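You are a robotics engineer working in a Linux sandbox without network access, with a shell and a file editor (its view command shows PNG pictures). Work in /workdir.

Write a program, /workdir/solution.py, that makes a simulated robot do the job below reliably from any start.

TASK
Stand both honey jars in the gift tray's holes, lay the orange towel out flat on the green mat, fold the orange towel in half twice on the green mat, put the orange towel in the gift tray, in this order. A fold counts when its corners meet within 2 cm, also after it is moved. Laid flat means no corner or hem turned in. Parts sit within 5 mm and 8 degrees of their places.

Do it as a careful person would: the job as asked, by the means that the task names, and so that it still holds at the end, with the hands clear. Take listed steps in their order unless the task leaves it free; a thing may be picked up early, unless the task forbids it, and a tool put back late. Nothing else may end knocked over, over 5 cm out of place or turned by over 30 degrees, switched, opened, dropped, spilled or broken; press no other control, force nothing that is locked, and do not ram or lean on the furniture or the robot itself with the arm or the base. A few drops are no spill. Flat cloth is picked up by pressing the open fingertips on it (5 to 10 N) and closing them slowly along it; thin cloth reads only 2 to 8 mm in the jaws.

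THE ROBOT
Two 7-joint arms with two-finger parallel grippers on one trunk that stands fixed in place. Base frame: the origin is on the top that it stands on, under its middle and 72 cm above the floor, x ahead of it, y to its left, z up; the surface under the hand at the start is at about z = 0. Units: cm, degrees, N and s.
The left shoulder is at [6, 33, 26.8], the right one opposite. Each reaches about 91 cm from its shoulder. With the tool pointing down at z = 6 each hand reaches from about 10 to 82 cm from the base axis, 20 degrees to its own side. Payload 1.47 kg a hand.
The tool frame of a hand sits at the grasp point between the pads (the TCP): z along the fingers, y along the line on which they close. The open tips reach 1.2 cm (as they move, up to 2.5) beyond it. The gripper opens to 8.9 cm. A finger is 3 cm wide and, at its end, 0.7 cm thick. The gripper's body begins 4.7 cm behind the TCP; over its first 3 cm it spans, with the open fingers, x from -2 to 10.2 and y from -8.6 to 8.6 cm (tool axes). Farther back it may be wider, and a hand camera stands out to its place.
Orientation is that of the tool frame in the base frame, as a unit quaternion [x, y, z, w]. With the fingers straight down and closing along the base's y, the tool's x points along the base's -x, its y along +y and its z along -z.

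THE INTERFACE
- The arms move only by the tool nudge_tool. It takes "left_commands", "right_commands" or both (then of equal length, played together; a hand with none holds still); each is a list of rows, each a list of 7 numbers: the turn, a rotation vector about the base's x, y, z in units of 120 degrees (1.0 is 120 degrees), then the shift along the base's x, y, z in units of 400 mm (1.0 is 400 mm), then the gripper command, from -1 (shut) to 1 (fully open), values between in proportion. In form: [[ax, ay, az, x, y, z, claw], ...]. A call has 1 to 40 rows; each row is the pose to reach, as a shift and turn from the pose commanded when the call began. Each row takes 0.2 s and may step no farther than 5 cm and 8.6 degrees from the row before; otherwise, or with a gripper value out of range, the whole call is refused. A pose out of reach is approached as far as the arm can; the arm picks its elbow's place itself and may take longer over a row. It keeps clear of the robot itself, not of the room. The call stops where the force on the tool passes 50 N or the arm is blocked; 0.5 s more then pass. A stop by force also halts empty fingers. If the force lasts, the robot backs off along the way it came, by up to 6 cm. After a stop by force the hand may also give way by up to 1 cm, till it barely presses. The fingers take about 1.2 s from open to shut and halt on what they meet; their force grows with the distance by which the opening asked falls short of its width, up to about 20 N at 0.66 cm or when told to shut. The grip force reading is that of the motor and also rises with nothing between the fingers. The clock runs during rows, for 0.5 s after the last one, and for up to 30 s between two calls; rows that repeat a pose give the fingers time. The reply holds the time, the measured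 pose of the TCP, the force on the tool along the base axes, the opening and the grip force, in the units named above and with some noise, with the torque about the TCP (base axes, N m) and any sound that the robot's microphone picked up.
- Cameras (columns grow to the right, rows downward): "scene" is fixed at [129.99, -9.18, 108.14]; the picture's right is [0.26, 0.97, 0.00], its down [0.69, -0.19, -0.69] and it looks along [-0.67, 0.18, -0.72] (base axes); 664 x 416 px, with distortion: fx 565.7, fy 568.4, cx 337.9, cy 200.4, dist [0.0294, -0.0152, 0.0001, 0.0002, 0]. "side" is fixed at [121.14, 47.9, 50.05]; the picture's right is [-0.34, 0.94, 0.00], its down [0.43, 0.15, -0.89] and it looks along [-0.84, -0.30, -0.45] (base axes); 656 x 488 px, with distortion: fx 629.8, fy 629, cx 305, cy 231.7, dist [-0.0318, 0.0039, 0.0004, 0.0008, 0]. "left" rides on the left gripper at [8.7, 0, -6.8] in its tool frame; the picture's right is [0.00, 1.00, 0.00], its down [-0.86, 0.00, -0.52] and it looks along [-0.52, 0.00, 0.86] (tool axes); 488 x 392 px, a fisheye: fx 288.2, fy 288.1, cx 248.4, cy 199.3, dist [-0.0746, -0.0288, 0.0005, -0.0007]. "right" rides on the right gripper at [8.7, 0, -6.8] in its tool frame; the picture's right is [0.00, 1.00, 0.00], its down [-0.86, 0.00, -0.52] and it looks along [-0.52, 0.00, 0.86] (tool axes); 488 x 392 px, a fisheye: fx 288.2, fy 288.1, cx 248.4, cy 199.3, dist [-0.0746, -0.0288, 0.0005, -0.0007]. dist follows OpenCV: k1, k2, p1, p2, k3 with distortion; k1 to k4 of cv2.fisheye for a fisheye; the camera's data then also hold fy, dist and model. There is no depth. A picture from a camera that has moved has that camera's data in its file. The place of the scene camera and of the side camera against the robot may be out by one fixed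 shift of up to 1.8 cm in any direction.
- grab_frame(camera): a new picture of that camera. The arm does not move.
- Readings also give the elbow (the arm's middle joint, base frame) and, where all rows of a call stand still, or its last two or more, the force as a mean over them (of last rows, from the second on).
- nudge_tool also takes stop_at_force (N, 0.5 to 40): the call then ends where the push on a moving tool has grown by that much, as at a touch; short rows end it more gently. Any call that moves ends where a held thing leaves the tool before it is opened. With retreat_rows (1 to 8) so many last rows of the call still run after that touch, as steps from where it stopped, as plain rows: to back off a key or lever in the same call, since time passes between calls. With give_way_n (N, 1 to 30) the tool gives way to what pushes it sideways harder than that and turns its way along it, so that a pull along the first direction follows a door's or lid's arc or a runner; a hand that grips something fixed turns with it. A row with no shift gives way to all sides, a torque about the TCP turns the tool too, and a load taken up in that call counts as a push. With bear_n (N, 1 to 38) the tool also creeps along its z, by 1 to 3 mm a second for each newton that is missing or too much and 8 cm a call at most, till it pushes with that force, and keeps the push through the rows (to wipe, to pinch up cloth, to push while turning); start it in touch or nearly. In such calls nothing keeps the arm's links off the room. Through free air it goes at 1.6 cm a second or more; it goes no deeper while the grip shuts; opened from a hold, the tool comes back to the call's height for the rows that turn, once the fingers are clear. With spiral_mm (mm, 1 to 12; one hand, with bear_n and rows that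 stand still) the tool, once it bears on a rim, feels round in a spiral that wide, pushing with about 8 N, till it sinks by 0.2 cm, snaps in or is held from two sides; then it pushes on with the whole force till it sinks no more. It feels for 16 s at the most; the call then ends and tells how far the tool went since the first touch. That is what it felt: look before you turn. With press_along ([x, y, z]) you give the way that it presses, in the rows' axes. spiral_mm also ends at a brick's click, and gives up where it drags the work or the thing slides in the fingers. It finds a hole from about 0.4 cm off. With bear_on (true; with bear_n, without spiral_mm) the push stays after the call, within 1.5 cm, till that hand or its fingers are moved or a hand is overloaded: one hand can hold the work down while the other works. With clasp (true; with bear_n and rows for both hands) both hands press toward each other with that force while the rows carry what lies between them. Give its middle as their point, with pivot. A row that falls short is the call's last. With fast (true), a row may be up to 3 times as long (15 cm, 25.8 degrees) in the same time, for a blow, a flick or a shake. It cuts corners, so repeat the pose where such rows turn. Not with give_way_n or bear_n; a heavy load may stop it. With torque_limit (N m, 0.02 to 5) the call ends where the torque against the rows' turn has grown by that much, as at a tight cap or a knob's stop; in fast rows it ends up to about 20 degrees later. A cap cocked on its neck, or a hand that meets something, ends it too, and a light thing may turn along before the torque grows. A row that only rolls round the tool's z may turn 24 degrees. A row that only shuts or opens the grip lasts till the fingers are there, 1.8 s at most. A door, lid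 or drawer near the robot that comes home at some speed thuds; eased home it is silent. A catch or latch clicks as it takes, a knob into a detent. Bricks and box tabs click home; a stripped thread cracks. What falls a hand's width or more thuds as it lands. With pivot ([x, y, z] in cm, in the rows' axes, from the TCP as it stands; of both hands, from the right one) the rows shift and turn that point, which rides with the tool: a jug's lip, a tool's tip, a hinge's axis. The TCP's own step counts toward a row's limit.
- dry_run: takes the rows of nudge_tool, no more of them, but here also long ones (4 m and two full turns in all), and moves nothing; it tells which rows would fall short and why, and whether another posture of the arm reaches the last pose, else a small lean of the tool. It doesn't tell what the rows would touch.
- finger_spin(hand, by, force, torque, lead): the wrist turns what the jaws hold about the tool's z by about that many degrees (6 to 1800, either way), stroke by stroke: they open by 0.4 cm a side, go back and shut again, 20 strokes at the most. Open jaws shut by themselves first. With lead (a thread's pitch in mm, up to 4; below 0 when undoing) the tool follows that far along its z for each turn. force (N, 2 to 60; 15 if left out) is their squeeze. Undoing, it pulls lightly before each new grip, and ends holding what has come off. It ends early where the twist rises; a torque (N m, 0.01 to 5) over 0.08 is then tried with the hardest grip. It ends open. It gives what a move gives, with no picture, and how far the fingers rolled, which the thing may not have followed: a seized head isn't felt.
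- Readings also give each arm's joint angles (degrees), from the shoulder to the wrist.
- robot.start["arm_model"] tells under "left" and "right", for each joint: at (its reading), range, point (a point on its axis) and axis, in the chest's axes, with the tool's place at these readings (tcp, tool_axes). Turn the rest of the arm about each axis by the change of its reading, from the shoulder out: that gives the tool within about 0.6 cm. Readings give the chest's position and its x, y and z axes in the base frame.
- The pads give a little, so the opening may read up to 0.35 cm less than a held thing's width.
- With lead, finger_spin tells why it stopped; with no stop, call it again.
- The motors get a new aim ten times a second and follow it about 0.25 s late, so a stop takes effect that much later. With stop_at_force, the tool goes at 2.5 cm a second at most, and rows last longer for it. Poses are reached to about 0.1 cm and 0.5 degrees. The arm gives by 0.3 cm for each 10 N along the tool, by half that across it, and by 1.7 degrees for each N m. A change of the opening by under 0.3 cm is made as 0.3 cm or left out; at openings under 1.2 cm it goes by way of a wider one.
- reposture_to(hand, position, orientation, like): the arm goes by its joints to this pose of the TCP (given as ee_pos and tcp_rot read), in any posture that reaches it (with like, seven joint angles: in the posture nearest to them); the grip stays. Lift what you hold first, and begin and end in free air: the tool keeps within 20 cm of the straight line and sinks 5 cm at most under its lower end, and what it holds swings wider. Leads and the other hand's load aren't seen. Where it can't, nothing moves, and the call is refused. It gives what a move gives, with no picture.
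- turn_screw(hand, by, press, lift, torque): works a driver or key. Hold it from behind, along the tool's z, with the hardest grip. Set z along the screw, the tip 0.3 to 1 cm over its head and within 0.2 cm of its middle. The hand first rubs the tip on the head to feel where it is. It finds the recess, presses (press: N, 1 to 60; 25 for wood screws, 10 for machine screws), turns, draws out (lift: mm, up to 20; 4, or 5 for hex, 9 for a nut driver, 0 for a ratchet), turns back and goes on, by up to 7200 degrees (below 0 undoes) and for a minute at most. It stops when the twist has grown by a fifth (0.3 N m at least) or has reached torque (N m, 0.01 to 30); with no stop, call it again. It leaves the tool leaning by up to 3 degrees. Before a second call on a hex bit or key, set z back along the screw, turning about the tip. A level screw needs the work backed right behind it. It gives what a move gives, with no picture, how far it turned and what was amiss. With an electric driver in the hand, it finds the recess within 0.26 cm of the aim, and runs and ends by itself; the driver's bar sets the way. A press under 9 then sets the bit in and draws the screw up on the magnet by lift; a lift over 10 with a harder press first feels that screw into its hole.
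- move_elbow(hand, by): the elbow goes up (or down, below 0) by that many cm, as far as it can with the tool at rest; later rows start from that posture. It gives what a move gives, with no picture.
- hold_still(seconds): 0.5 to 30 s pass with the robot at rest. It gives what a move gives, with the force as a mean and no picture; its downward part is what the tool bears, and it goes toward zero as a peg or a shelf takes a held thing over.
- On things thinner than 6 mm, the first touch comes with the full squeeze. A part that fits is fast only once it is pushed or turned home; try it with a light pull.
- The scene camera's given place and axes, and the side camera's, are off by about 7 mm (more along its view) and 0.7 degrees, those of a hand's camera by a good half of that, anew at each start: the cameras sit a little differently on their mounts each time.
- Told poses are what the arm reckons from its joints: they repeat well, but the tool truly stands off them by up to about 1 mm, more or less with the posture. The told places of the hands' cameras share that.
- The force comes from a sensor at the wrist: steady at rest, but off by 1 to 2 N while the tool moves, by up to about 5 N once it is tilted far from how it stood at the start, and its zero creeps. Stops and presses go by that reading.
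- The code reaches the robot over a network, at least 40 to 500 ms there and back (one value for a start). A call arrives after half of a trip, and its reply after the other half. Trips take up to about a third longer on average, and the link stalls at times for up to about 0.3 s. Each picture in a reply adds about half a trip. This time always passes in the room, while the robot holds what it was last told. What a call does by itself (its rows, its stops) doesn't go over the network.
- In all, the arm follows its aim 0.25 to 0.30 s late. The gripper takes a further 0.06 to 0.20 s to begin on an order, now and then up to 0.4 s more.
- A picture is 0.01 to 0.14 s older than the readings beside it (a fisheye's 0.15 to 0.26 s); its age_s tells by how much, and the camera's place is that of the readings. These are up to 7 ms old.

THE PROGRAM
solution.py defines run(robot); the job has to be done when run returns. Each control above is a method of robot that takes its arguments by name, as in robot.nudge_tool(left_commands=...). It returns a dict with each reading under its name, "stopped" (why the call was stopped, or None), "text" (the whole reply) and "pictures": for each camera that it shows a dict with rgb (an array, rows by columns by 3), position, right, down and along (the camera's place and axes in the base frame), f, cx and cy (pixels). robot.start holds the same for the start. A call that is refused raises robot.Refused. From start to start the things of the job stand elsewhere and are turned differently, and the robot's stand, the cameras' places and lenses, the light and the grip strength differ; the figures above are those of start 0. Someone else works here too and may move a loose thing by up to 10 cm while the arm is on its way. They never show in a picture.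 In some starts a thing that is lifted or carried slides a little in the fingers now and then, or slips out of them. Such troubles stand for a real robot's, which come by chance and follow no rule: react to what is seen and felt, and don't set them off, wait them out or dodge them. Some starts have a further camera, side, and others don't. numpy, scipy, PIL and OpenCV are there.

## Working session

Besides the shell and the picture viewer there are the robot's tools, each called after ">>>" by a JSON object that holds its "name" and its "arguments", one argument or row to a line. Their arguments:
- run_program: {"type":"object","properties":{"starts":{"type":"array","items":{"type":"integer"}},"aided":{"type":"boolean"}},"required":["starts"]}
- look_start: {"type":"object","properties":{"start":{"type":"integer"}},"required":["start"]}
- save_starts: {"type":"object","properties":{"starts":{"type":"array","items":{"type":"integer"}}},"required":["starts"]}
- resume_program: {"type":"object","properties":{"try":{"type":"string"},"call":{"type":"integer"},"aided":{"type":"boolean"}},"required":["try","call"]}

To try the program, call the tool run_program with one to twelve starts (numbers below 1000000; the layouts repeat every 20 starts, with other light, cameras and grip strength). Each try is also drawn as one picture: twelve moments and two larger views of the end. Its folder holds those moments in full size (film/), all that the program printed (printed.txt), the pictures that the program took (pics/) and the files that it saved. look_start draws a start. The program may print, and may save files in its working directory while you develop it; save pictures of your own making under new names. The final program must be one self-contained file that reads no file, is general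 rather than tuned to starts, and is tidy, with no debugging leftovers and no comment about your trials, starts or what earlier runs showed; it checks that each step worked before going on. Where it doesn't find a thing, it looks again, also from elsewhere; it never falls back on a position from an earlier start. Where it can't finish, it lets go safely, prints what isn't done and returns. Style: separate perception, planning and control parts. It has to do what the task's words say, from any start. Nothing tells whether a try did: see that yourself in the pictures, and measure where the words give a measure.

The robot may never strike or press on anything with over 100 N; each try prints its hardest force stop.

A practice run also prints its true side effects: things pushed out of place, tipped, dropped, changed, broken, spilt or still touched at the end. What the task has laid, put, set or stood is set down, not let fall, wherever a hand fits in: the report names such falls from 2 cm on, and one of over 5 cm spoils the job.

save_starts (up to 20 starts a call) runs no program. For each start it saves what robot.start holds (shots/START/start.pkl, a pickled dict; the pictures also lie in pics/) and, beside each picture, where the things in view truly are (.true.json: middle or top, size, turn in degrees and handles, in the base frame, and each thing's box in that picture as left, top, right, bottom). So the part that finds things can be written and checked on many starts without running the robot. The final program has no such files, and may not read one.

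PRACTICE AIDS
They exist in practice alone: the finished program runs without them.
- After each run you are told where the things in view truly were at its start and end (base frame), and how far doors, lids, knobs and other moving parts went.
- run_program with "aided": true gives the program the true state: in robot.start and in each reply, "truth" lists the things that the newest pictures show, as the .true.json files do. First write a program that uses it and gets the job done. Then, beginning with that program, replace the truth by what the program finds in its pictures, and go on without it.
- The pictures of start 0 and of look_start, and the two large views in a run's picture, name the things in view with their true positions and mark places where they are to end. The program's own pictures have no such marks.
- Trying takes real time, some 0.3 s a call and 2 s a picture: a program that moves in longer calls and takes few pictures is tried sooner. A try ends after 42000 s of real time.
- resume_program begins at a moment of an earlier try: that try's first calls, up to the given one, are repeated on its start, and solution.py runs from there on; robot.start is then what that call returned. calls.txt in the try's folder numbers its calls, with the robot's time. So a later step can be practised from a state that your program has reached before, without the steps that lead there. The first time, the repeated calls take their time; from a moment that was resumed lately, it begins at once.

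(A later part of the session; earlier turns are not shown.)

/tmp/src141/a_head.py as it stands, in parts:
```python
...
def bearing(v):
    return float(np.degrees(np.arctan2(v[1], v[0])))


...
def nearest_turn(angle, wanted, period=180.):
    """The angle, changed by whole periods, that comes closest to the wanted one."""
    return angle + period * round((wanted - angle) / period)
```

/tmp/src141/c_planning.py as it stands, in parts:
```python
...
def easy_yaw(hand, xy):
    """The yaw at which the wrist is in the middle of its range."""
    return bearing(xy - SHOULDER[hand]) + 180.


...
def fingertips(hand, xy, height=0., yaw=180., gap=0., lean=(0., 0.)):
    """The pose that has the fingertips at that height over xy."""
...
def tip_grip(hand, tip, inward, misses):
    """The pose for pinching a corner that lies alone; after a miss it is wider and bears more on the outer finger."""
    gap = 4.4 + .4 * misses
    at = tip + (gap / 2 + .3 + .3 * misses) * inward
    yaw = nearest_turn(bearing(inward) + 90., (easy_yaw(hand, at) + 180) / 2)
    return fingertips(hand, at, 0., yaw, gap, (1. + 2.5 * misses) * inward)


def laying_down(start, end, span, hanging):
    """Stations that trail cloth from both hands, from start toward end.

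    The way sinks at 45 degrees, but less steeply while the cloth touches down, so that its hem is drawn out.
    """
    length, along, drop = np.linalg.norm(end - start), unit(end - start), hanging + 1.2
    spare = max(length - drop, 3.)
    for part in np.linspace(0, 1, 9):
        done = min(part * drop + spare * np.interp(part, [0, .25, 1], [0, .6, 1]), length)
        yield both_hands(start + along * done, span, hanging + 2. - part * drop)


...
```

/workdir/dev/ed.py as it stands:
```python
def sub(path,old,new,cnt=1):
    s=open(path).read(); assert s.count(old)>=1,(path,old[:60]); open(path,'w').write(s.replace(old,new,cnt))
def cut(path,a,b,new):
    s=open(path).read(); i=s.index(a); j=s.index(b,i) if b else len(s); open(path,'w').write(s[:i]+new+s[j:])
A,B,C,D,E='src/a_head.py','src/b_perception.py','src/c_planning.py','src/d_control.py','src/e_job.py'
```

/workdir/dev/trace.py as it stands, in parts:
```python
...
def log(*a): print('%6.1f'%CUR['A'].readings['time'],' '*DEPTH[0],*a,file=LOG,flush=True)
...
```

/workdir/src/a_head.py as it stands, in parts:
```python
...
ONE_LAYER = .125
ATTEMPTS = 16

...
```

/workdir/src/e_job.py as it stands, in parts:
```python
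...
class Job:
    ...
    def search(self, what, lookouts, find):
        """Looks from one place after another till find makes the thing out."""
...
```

```bash
cd /workdir && python3 - <<'EOF'
exec(open('dev/ed.py').read())
cut(C,"    gap = 4.4 + .4 * misses","def laying_down",'''    gap, inset, lean = ((4.4, .3, 1.), (5.2, .9, 6.), (6., 1.1, 3.))[misses]
    at = tip + (gap / 2 + inset) * inward
    yaw = nearest_turn(bearing(inward) + 90., (easy_yaw(hand, at) + 180) / 2)
    return fingertips(hand, at, 0., yaw, gap, lean * inward)


''')
sub(A,"ATTEMPTS = 16","ATTEMPTS = 24")
EOF
for r in 138 139 141; do python3 dev/s.py $r | awk '/^[0-9]+:/{s=$1} /F2=/{print s, $0}' | sed 's/^\([0-9]*:\).*> \[16\.[0-9]x/\1 /; s/@[0-9]*//g; s/ R[lr]//g; s/ keep.*//' | sed 's/\[[0-9.]*x[0-9.]* /[/g; s/F2=//g; s/sf//g' | cut -c1-260; done
```

```text
181: 181: w73 t5 w29 tr t0 w31 tr t0 w16 S47 t0 w36/23 S34 [f0.6 o0.88] [f0.8 o0.99] [f0.6 o0.98] [f0.6 o0.98] sq1.1 SPREAD w29/29 [f0.3 F1=0.5,0.7] <10.7,11.> <10.8,11.> <16.,15.8> [f0.3 F1=0.5,0.4] w36/60 <14.1,12.1> <12.1,13.> UNEVEN [f0.7 F1=1.4,1.2] <14.,
183:     t0 w29 t1 w29 S47 t0 w24/29 S38 [f1.1 o0.75] [f0.7 o1.00] [f0.5 o1.00] sq1.1 SPREAD w29/29 [f0.4 F1=0.9,1.8] <10.8,11.> <10.8,10.9> <15.9,15.9> [f0.2 F1=0.6,1.0] w36/115 <13.1,11.3> <13.5,12.7> UNEVEN [f1.0 F1=0.7,1.1] <13.2,12.> <13.5,12.4> [f0.9 F1=
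184:     t0 w36 t2 w32 S42 t0 w36/24 S36 [f1.0 o0.87] [f1.9 o0.97] [f0.6 o0.99] [f0.5 o1.00] sq1.0 SPREAD w28/28 [f0.2 F1=1.6,0.5] <10.9,10.8> <10.9,10.8> <16.,15.9> [f0.3 F1=1.2,0.5] w52/40 <13.2,12.6> <12.9,13.8> UNEVEN [f0.6 F1=1.1,0.7] <12.7,13.7> <13.9,14
186: 186: w101 t0 w20 tr t1 w31 S47 t0 w20/27 S39 [f0.6 o0.90] [f0.6 o1.00] [f0.4 o1.00] [f0.4 o1.00] sq0.8 SPREAD w27/27 [f0.2 F1=0.5,0.4] <10.9,10.9> <10.9,10.9> <15.9,16.> [f0.3 F1=0.6,0.5] w43/47 <12.8,13.> <12.9,12.6> [f0.7 1.7] pr1.2 [f0.5 1.3] (1.2,0.4)
190:     t0 !!gather:the fingers are empty t1 !!gather:the fingers are empty t1 w20 t0 w115 S40 t0 w20/28 S35 [f2.5 o0.82] [f0.7 o0.99] [f0.4 o0.98] [f0.3 o0.99] sq0.4 SPREAD w28/25 [f0.2 F1=0.7,0.6] <10.8,10.9> <10.8,11.> <16.2,16.> [f0.3 F1=0.6,0.7] w39/48 <
194: 194: w68 t1 w15 tr t0 w27 S47 t0 w15/23 S40 [f0.7 o0.90] [f0.5 o0.98] [f0.5 o1.00] [f0.5 o1.00] sq0.8 SPREAD w27/27 [f0.3 F1=0.4,0.9] <10.9,11.> <10.9,11.> <16.,16.> [f0.4 F1=0.2,0.9] w34/46 <13.,13.> <12.9,12.6> [f1.0 2.3] pr1.6 [f0.9 1.6] (1.2,0.4) (0.4
196: 196: w69 t0 !!gather:the fingers are empty t1 w32 tr t0 w43 S47 t0 w28/24 S35 [f0.4 o0.82] [f0.6 o0.98] [f0.5 o0.98] [f0.4 o1.00] sq0.5 SPREAD w24/24 [f0.3 F1=1.6,0.6] <10.8,11.> <10.8,11.> <16.2,16.1> [f0.2 F1=0.5,0.9] w36/56 <13.1,12.2> <12.8,12.1> [f0.
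197: 197: w123 t1 !!gather:the fingers are empty t1 w21 tr t1 w32 S47 t0 w21/24 S36 [f0.3 o0.88] [f0.8 o0.98] [f0.7 o0.99] [f0.5 o0.99] sq0.3 SPREAD w24/28 [f0.4 F1=0.5,0.8] <10.8,10.9> <10.7,10.9> <16.2,15.9> [f0.4 F1=0.5,0.6] w35/53 <12.8,12.5> <13.1,12.2> [
198: 198: w68 t0 !!gather:the fingers are empty t0 w27 tr t1 w105 S47 t0 w35/24 S37 [f1.1 o0.91] [f0.6 o0.99] [f0.4 o0.99] [f0.3 o1.00] sq1.0 SPREAD w27/24 [f0.3 F1=0.5,0.7] <10.8,11.> <10.9,11.> <16.1,16.> [f0.3 F1=0.3,0.5] w35/49 <13.,12.5> <13.6,12.9> [f0.3
200: 200: RIGHT_JAR !!move_jar:not where it was RIGHT_JAR w59 t2 w27 tr t0 w113 S44 t0 w27/27 S36 [f1.0 o0.87] [f0.4 o0.99] [f0.4 o1.00] [f0.4 o0.98] sq1.0 SPREAD w27/27 [f0.3 F1=0.5,0.7] <10.8,10.9> <10.9,10.9> <16.1,15.9> [f0.4 F1=0.5,0.6] w47/47 <12.9,12.8>
201: 201: w55 t0 !!gather:the fingers are empty t0 w15 tr t0 w81 S47 t0 w15/30 S40 [f0.6 o0.92] [f0.6 o0.99] [f0.4 o0.99] [f0.4 o1.00] sq0.6 SPREAD w30/30 [f0.2 F1=0.5,0.7] <10.8,10.9> <10.8,10.9> <15.9,15.8> [f0.3 F1=0.4,0.6] w44/44 <12.8,12.4> <12.6,12.3> [f
202:     t5 w28 tr t4 w28 S39
205:     t4 w32 t1 w36 S41 t0 w25/36 S35 [f0.8 o0.86] [f0.6 o0.99] [f0.4 o0.99] sq0.4 SPREAD w29/29 [f0.2 F1=0.1,0.7] <10.9,10.8> <10.8,10.8> <15.8,15.8> [f0.1 F1=0.2,0.6] w36/47 <12.7,11.7> <12.6,12.7> [f0.5 1.3] pr1.0 [f0.5 1.1] (0.8,0.6) (1.0,-0.5) [f0.5 1.
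207:     t0 w24 t4 w27 S44 t0 w24/15 S35 [f1.0 o0.85] [f0.5 o0.97] [f0.6 o0.98] sq0.2 SPREAD w27/27 [f0.5 F1=2.2,1.5] <10.8,10.9> <10.9,10.9> <15.9,15.9> [f0.2 F1=1.2,0.2] w36/48 <12.6,12.4> <12.5,13.5> [f0.5 1.9] pr2.1 [f0.4 2.1] (0.4,0.9) (0.3,0.4) [f0.4 2.1
209: 209: !!take_jar:not in the fingers RIGHT_JAR w64 t0 w16 tr t0 w36 S47 t3 w20/28 S36 [f1.0 o0.77] [f1.5 o0.99] [f0.9 o0.99] [f0.7 o0.99] sq1.1 SPREAD w28/28 [f0.4 F1=0.3,0.8] <10.8,10.9> <10.9,10.9> <16.,16.1> [f0.3 F1=0.3,0.3] w36/48 <13.,12.7> <12.7,12.8
209:     t1 w24 t1 !!gather:the fingers are empty t0 !!gather:the fingers are empty t0 w24 S45 t3 w20/32 S36 [f1.1 o0.81] [f1.4 o0.99] [f1.2 o0.96] [f0.7 o0.96] [f0.6 o0.99] sq0.3 SPREAD w28/28 [f0.4 F1=1.1,2.9] <10.9,10.9> <10.8,10.9> <16.1,16.> [f0.4 F1=1.2,
211: 211: !!move_jar:thing left the tool RIGHT_JAR RIGHT_JAR !!move_jar:thing left the tool RIGHT_JAR !!move_jar:thing left the tool RIGHT_JAR w72 t0 w15 tr t0 w36 S47 t0 w15/29 S40 [f0.6 o0.92] [f0.6 o0.99] [f0.5 o0.99] [f0.5 o0.99] sq0.7 SPREAD w29/29 [f0.3 
213: 213: w67 t0 w25 tr t1 w39 S47 t0 w20/25 S40 [f0.6 o0.81] [f0.6 o0.97] [f0.5 o0.97] [f0.5 o0.98] sq0.6 SPREAD w31/25 [f0.4 F1=0.4,0.7] <10.8,10.9> <10.8,10.9> <15.9,15.9> [f0.2 F1=0.4,0.6] w48/45 <12.4,12.2> <12.7,12.7> [f0.8 2.5] pr1.3 [f0.5 1.4] (1.3,-0.
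213:     t10 w31 tr t2 w28 tr t0 w36 S46 t0 !!gather:the fingers are empty t0 w28/25 S39 [f1.0 o0.75] [f0.7 o0.99] stop(from after the) [f0.5 o0.98] [f0.3 o0.99] sq1.2 SPREAD w25/28 [f0.3 F1=0.8,0.5] <10.8,10.8> <10.8,10.9> <16.,16.> [f0.3 F1=0.9,0.6] w39/45 <
214: 214: w65 t0 w19 tr t0 w27 S47 t0 w19/24 S40 [f0.5 o0.93] [f0.5 o0.98] [f0.4 o0.98] [f0.4 o1.00] sq0.8 SPREAD w24/27 [f0.2 F1=0.5,0.9] <10.9,10.9> <10.9,10.9> <16.,15.9> [f0.3 F1=0.4,1.0] w43/49 <13.2,12.2> <13.2,13.> [f0.3 1.2] pr1.0 [f0.3 1.1] (0.8,1.3) 
217: 217: w67 t0 !!gather:the fingers are empty t1 w28 tr t0 w31 S46 t0 w28/25 S36 [f1.5 o0.83] [f0.6 o0.97] [f0.6 o0.98] [f0.6 o0.98] [f0.5 o0.97] [f0.5 o0.98] sq0.9 SPREAD w28/28 [f0.5 F1=0.8,0.6] <10.8,10.9> <10.8,10.9> <16.2,15.9> [f0.3 F1=0.2,0.3] w36/64 
219: 219: stop(from two sides) w63 t0 w21 tr t0 w21 S47 t0 w32/21 S33 [f0.9 o0.86] [f0.5 o0.99] sq1.5 SPREAD w28/28 [f0.4 F1=0.7,0.9] <10.8,10.8> <10.9,10.9> <16.,16.> [f0.2 F1=0.4,0.5] w45/53 <12.7,12.4> <12.1,12.8> [f0.4 1.1] pr1.2 [f0.3 1.1] (0.5,1.1) (0.3,
203: 203: w55 t1 w20 tr t0 w32 S47 t0 w20/24 S40 [f0.6 o0.90] [f0.6 o0.99] iron iron [f0.4 o1.00] [f0.3 o1.00] sq0.6 SPREAD w24/29 [f0.2 F1=0.7,0.5] <10.8,10.9> <10.8,10.9> <16.1,16.> unb unb [f0.4 F1=0.6,0.5] w40/53 <13.,12.8> <12.9,12.9> [f0.6 1.6] pr1.2 [f0
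204:     t0 w32 t12 w27 tr t1 w21 tr t0 w21 S47 t0 w27/21 S38 [f0.5 o0.86] [f0.8 o0.99] iron [f0.5 o0.98] sq0.3 SPREAD w27/23 [f0.3 F1=0.2,0.6] <10.8,10.8> <10.8,10.8> <15.9,15.9> unb unb [f0.3 F1=0.2,0.3] w40/44 <12.8,12.9> <12.4,12.4> [f1.0 2.7] pr2.6 [f0.9 
204:     w40 t6 w36 tr t1 w44 S40 t0 !!gather:the fingers are empty t0 !!gather:the fingers are empty t0 w32/32 S34 [f2.0 o0.63] [f0.6 o0.97] iron [f0.7 o0.97] [f0.5 o0.98] sq0.7 SPREAD w27/23 [f0.2 F1=0.4,0.4] <10.8,10.8> <10.8,10.9> <15.8,15.8> unb unb [f0.2
208:     t0 w20 t1 w28 S47 t0 w28/28 S36 [f1.5 o0.71] [f0.7 o0.98] iron [f0.6 o0.98] sq0.7 SPREAD w28/28 [f1.0 F1=0.9,0.7] <10.8,10.9> <10.8,10.9> <15.9,15.9> unb unb [f1.0 F1=0.9,0.4] w52/48 <13.4,12.4> <12.5,13.> [f0.5 1.5] pr1.4 [f0.4 1.4] unb [f0.4 0.7] [f
210:     t1 w24 t1 w29 S47 t0 w24/24 S40 [f1.0 o0.85] [f1.1 o0.99] iron iron [f0.4 o0.99] [f0.3 o0.99] sq1.3 SPREAD w29/24 [f0.3 F1=1.0,0.8] <10.8,10.8> <10.9,10.9> <16.,15.9> unb unb [f0.2 F1=0.8,0.5] w43/24 <11.3,11.3> <13.2,13.7> UNEVEN [f1.5 F1=0.7,1.2] <1
210:     t22 w31 t7 w24 tr t12 w31 tr t4 w24 tr t0 w24 S47 t0 w24/17 S38 [f0.8 o0.85] [f0.8 o0.98] iron iron [f0.3 o0.99] [f0.3 o0.98] sq1.4 SPREAD w24/29 [f0.1 F1=0.7,0.8] <10.9,10.9> <10.9,10.8> <15.9,15.9> unb unb [f0.2 F1=0.5,0.8] w41/36 <12.8,12.5> <12.8,
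215:     t2 w27 t1 w31 S47 t0 w27/20 S39 [f0.6 o0.87] [f0.8 o0.98] iron iron iron [f0.3 o0.99] [f0.3 o0.99] sq1.2 SPREAD w27/24 [f0.2 F1=0.6,2.0] <10.9,10.8> <10.9,10.9> <15.9,15.9> unb unb [f0.2 F1=0.7,1.3] w41/44 <12.7,13.> <12.7,12.7> [f1.2 3.0] pr2.1 [f1.0
218: 218: !!move_jar:thing left the tool RIGHT_JAR w89 t0 w19 tr t0 w32 S47 t0 w24/27 S40 [f1.7 o0.81] stop(arm was blocked) [f0.7 o0.98] iron iron [f0.7 o0.98] [f0.5 o1.00] sq0.2 SPREAD w27/27 [f0.3 F1=0.5,0.6] <10.8,10.9> <10.8,10.9> <16.,15.9> unb unb [f0.3
229:     t0 w21 t3 w23 S45 t1 w21/40 S35 [f1.3 o0.89] [f1.1 o0.98] iron [f0.6 o0.98] [f0.6 o0.97] sq1.1 SPREAD w27/27 [f0.6 F1=0.5,2.1] <10.8,10.9> <10.8,10.9> <16.,16.> unb unb [f0.4 F1=0.4,0.5] w40/44 <12.6,12.7> <13.1,12.4> [f0.7 2.3] pr1.5 [f0.4 1.6] [f0.4
236:     t0 w24 t4 w24 S46 t0 w24/20 S36 [f0.3 o0.86] [f0.8 o0.98] iron [f0.8 o0.99] sq0.2 SPREAD w28/24 [f0.3 F1=0.5,0.2] <10.8,10.8> <11.,11.> <15.8,15.9> unb unb [f0.2 F1=0.3,0.3] w40/60 <12.8,12.5> <12.9,13.5> [f0.4 1.2] pr1.6 [f0.5 1.6] unb [f0.6 1.1] [f0
```

```bash
cd /workdir && cat > dev/fd.py <<'EOF'
"""fd.py RUN.. : fold part per cycle: true corner distances"""
import sys,re,glob,json,numpy as np
for run in sys.argv[1:]:
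  for f in sorted(glob.glob(f'/workdir/runs/{run}_start*/log.txt')):
    out=None
    for l in open(f):
        w=l.split()
        if len(w)<2: continue
        m=re.search(r'C(\[\[.*?\]\])',l); C=np.array(json.loads(m.group(1))) if m else np.zeros((4,3))
        D=max(np.linalg.norm(a-b) for a in C for b in C); D1=max(np.linalg.norm(C[0]-C[3]),np.linalg.norm(C[1]-C[2]))
        if w[1]=='spread': out=[f.split('start')[1].split('/')[0],w[0][:-2].rjust(4)]; n=0; sf=[]
        if out is None: continue
        if w[1]=='fold': n+=1; out.append('F1 %.1f'%D1 if n==1 else 'F2 %.1f'%D)
        elif w[1]=='unbend_corners': out.append('>%.1f'%D1)
        elif w[1]=='offset': out.append('o'+w[2])
        elif w[1]=='gather' and n==1: out.append('w'+'/'.join(x[:4] for x in re.findall(r' w(-?[\d.]+)',l)))
        elif w[1]=='press_out': out.append('pr%.1f'%D)
        elif w[1]=='height': out.append('h%.1f(%.1f)'%(float(w[2]),D))
        elif w[1]=='shortfall': sf+=[float(x) for x in w[2:4]]
        elif w[1]=='flaw' and sf: out.append('[%.1f]'%np.hypot(max(sf),1.5*float(w[2]))); sf=[]
        elif w[1]=='take_spine': out.append('| clamp')
        elif w[1]=='let_go' and '| clamp' in out: out.append('tray%.1f'%D)
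        elif w[1]=='pack': print(*out,'DONE %.1f'%D); out=None
        elif w[1]=='!!' and w[2]!='gather': print(*out,'!!',' '.join(w[2:]).split(' l[')[0][-40:]); out=None
        elif w[1] in('note','END'): print(*out,'!!'); out=None
EOF
python3 dev/fd.py 139 141
```

```text
200  406 F1 0.7 >0.6 w0.47/0.47 F2 1.2 pr1.1 [1.0] | clamp tray1.2 [0.9] DONE 1.2
201  373 F1 0.7 >0.6 w0.44/0.44 F2 2.5 pr1.3 [1.2] | clamp tray1.3 [1.0] DONE 1.3
202  660 F1 1.1 >0.3 w0.45/0.35 F2 1.6 pr1.5 [1.5] pr1.5 [1.4] | clamp tray1.2 [1.3] pr1.3 [1.3] DONE 1.3
205  346 F1 0.7 >0.6 w0.36/0.47 F2 1.3 pr1.0 [1.2] | clamp tray1.5 [1.7] pr1.4 [1.3] DONE 1.4
207  558 F1 2.2 >1.2 w0.36/0.48 F2 1.9 pr2.1 [1.1] | clamp tray2.6 [1.1] DONE 2.6
209  418 F1 0.8 >0.3 w0.36/0.48 F2 2.3 pr2.2 [2.0] pr2.0 [1.9] pr1.5 [1.6] | clamp tray2.8 [2.7] pr2.6 [2.3] pr2.4 [2.1] !! ack the corners of the folds do not meet
209 1912 F1 2.9 >1.2 w0.36/0.48 F2 2.4 pr1.8 [1.5] pr2.0 [1.4] | clamp tray2.1 [3.7] pr1.7 [0.8] DONE 1.7
211  612 F1 0.7 >0.6 w0.40/0.47 F2 2.6 pr1.6 [1.5] pr1.3 [1.4] | clamp tray1.3 [1.1] DONE 1.3
213  329 F1 0.7 >0.6 w0.48/0.45 F2 2.5 pr1.3 [1.5] pr1.3 [1.5] | clamp tray1.0 [2.4] pr0.9 [2.3] pr0.8 [2.3] !! ack the corners of the folds do not meet
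213 1155 F1 2.1 >0.6 w0.59/0.25 w0.59/1.04 w0.64/1.12 !! fold the towel does not come up evenly
213 1772 F1 0.8 >0.9 w0.39/0.45 w0.39/0.48 F2 4.0 pr3.6 [2.8] pr3.3 [2.4] pr3.3 [2.2] !! ice the corners of the folds do not meet
214  337 F1 0.9 >1.0 w0.43/0.49 F2 1.2 pr1.0 [1.4] pr1.0 [1.4] | clamp tray1.1 [1.1] DONE 1.1
217  420 F1 0.8 >0.3 w0.36/0.64 F2 1.1 pr1.0 [1.0] | clamp tray0.9 [0.8] DONE 0.9
219  303 F1 0.9 >0.5 w0.45/0.53 F2 1.1 pr1.2 [1.2] | clamp tray0.9 [0.7] DONE 0.9
203  375 F1 0.7 >0.6 w0.40/0.53 F2 1.6 pr1.2 h1.1(1.3) [1.3] | clamp tray1.2 [1.1] DONE 1.2
204  413 F1 1.1 >0.8 w0.36/0.36 w0.61/1.20 w0.61/1.05 !! fold the towel does not come up evenly
204  906 F1 0.6 >0.3 w0.40/0.44 F2 2.7 pr2.6 h0.6(2.6) [2.1] pr2.3 [1.9] pr2.0 [1.6] | clamp tray1.7 [4.3] pr2.1 [1.7] pr1.9 [4.1] !! ack the corners of the folds do not meet
204 1569 F1 0.4 >0.5 w0.36/0.44 F2 2.6 pr2.4 h1.1(2.4) [2.0] pr2.1 [1.7] pr2.0 [1.6] | clamp tray1.6 [2.2] pr1.6 [0.8] DONE 1.6
208  334 F1 0.5 >0.4 w0.60/0.28 w0.40/1.24 w0.64/1.12 !! fold the towel does not come up evenly
208  748 F1 0.9 >0.9 w0.52/0.48 F2 1.5 pr1.4 h1.3(1.4) h0.8(0.7) [1.0] | clamp tray0.9 [1.4] pr1.0 [1.3] DONE 1.0
210  676 F1 1.0 >0.8 w0.43/0.24 w0.41/0.41 w0.55/0.41 F2 2.9 pr2.9 h1.4(2.8) h0.4(2.7) [1.7] pr2.8 [1.9] pr2.8 [2.3] !! ice the corners of the folds do not meet
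210 1417 F1 0.8 >0.8 w0.41/0.36 !! fold the corners of the fold do not meet
212  338 F1 0.8 >0.6 w0.43/0.49 w0.40/0.49 w0.40/1.25 !! fold the towel does not come up evenly
212 1153 F1 1.7 >1.4 w0.49/0.59 w0.40/0.53 w0.53/1.12 !! fold the towel does not come up evenly
215  713 F1 2.0 >1.3 w0.41/0.44 F2 3.0 pr2.1 h0.9(2.1) [2.1] pr1.6 [1.5] | clamp tray1.3 [1.3] pr1.1 [1.2] DONE 1.1
218  453 F1 0.6 >0.6 w0.35/0.59 F2 1.2 pr1.0 h1.3(1.6) h0.5(1.6) [1.6] pr0.8 [1.2] | clamp tray0.6 [1.2] DONE 0.6
227  506 F1 1.0 >1.6 w0.23/0.44 w0.44/1.20 w0.44/1.23 !! fold the towel does not come up evenly
229  576 F1 2.1 >0.5 w0.40/0.44 F2 2.3 pr1.5 h1.1(1.6) [1.6] pr1.4 [1.4] | clamp tray1.4 [1.3] DONE 1.4
236  824 F1 0.5 >0.3 w0.40/0.60 F2 1.2 pr1.6 h1.2(1.6) h0.8(1.1) [1.3] pr1.2 [1.3] | clamp tray1.0 [1.1] DONE 1.0
```

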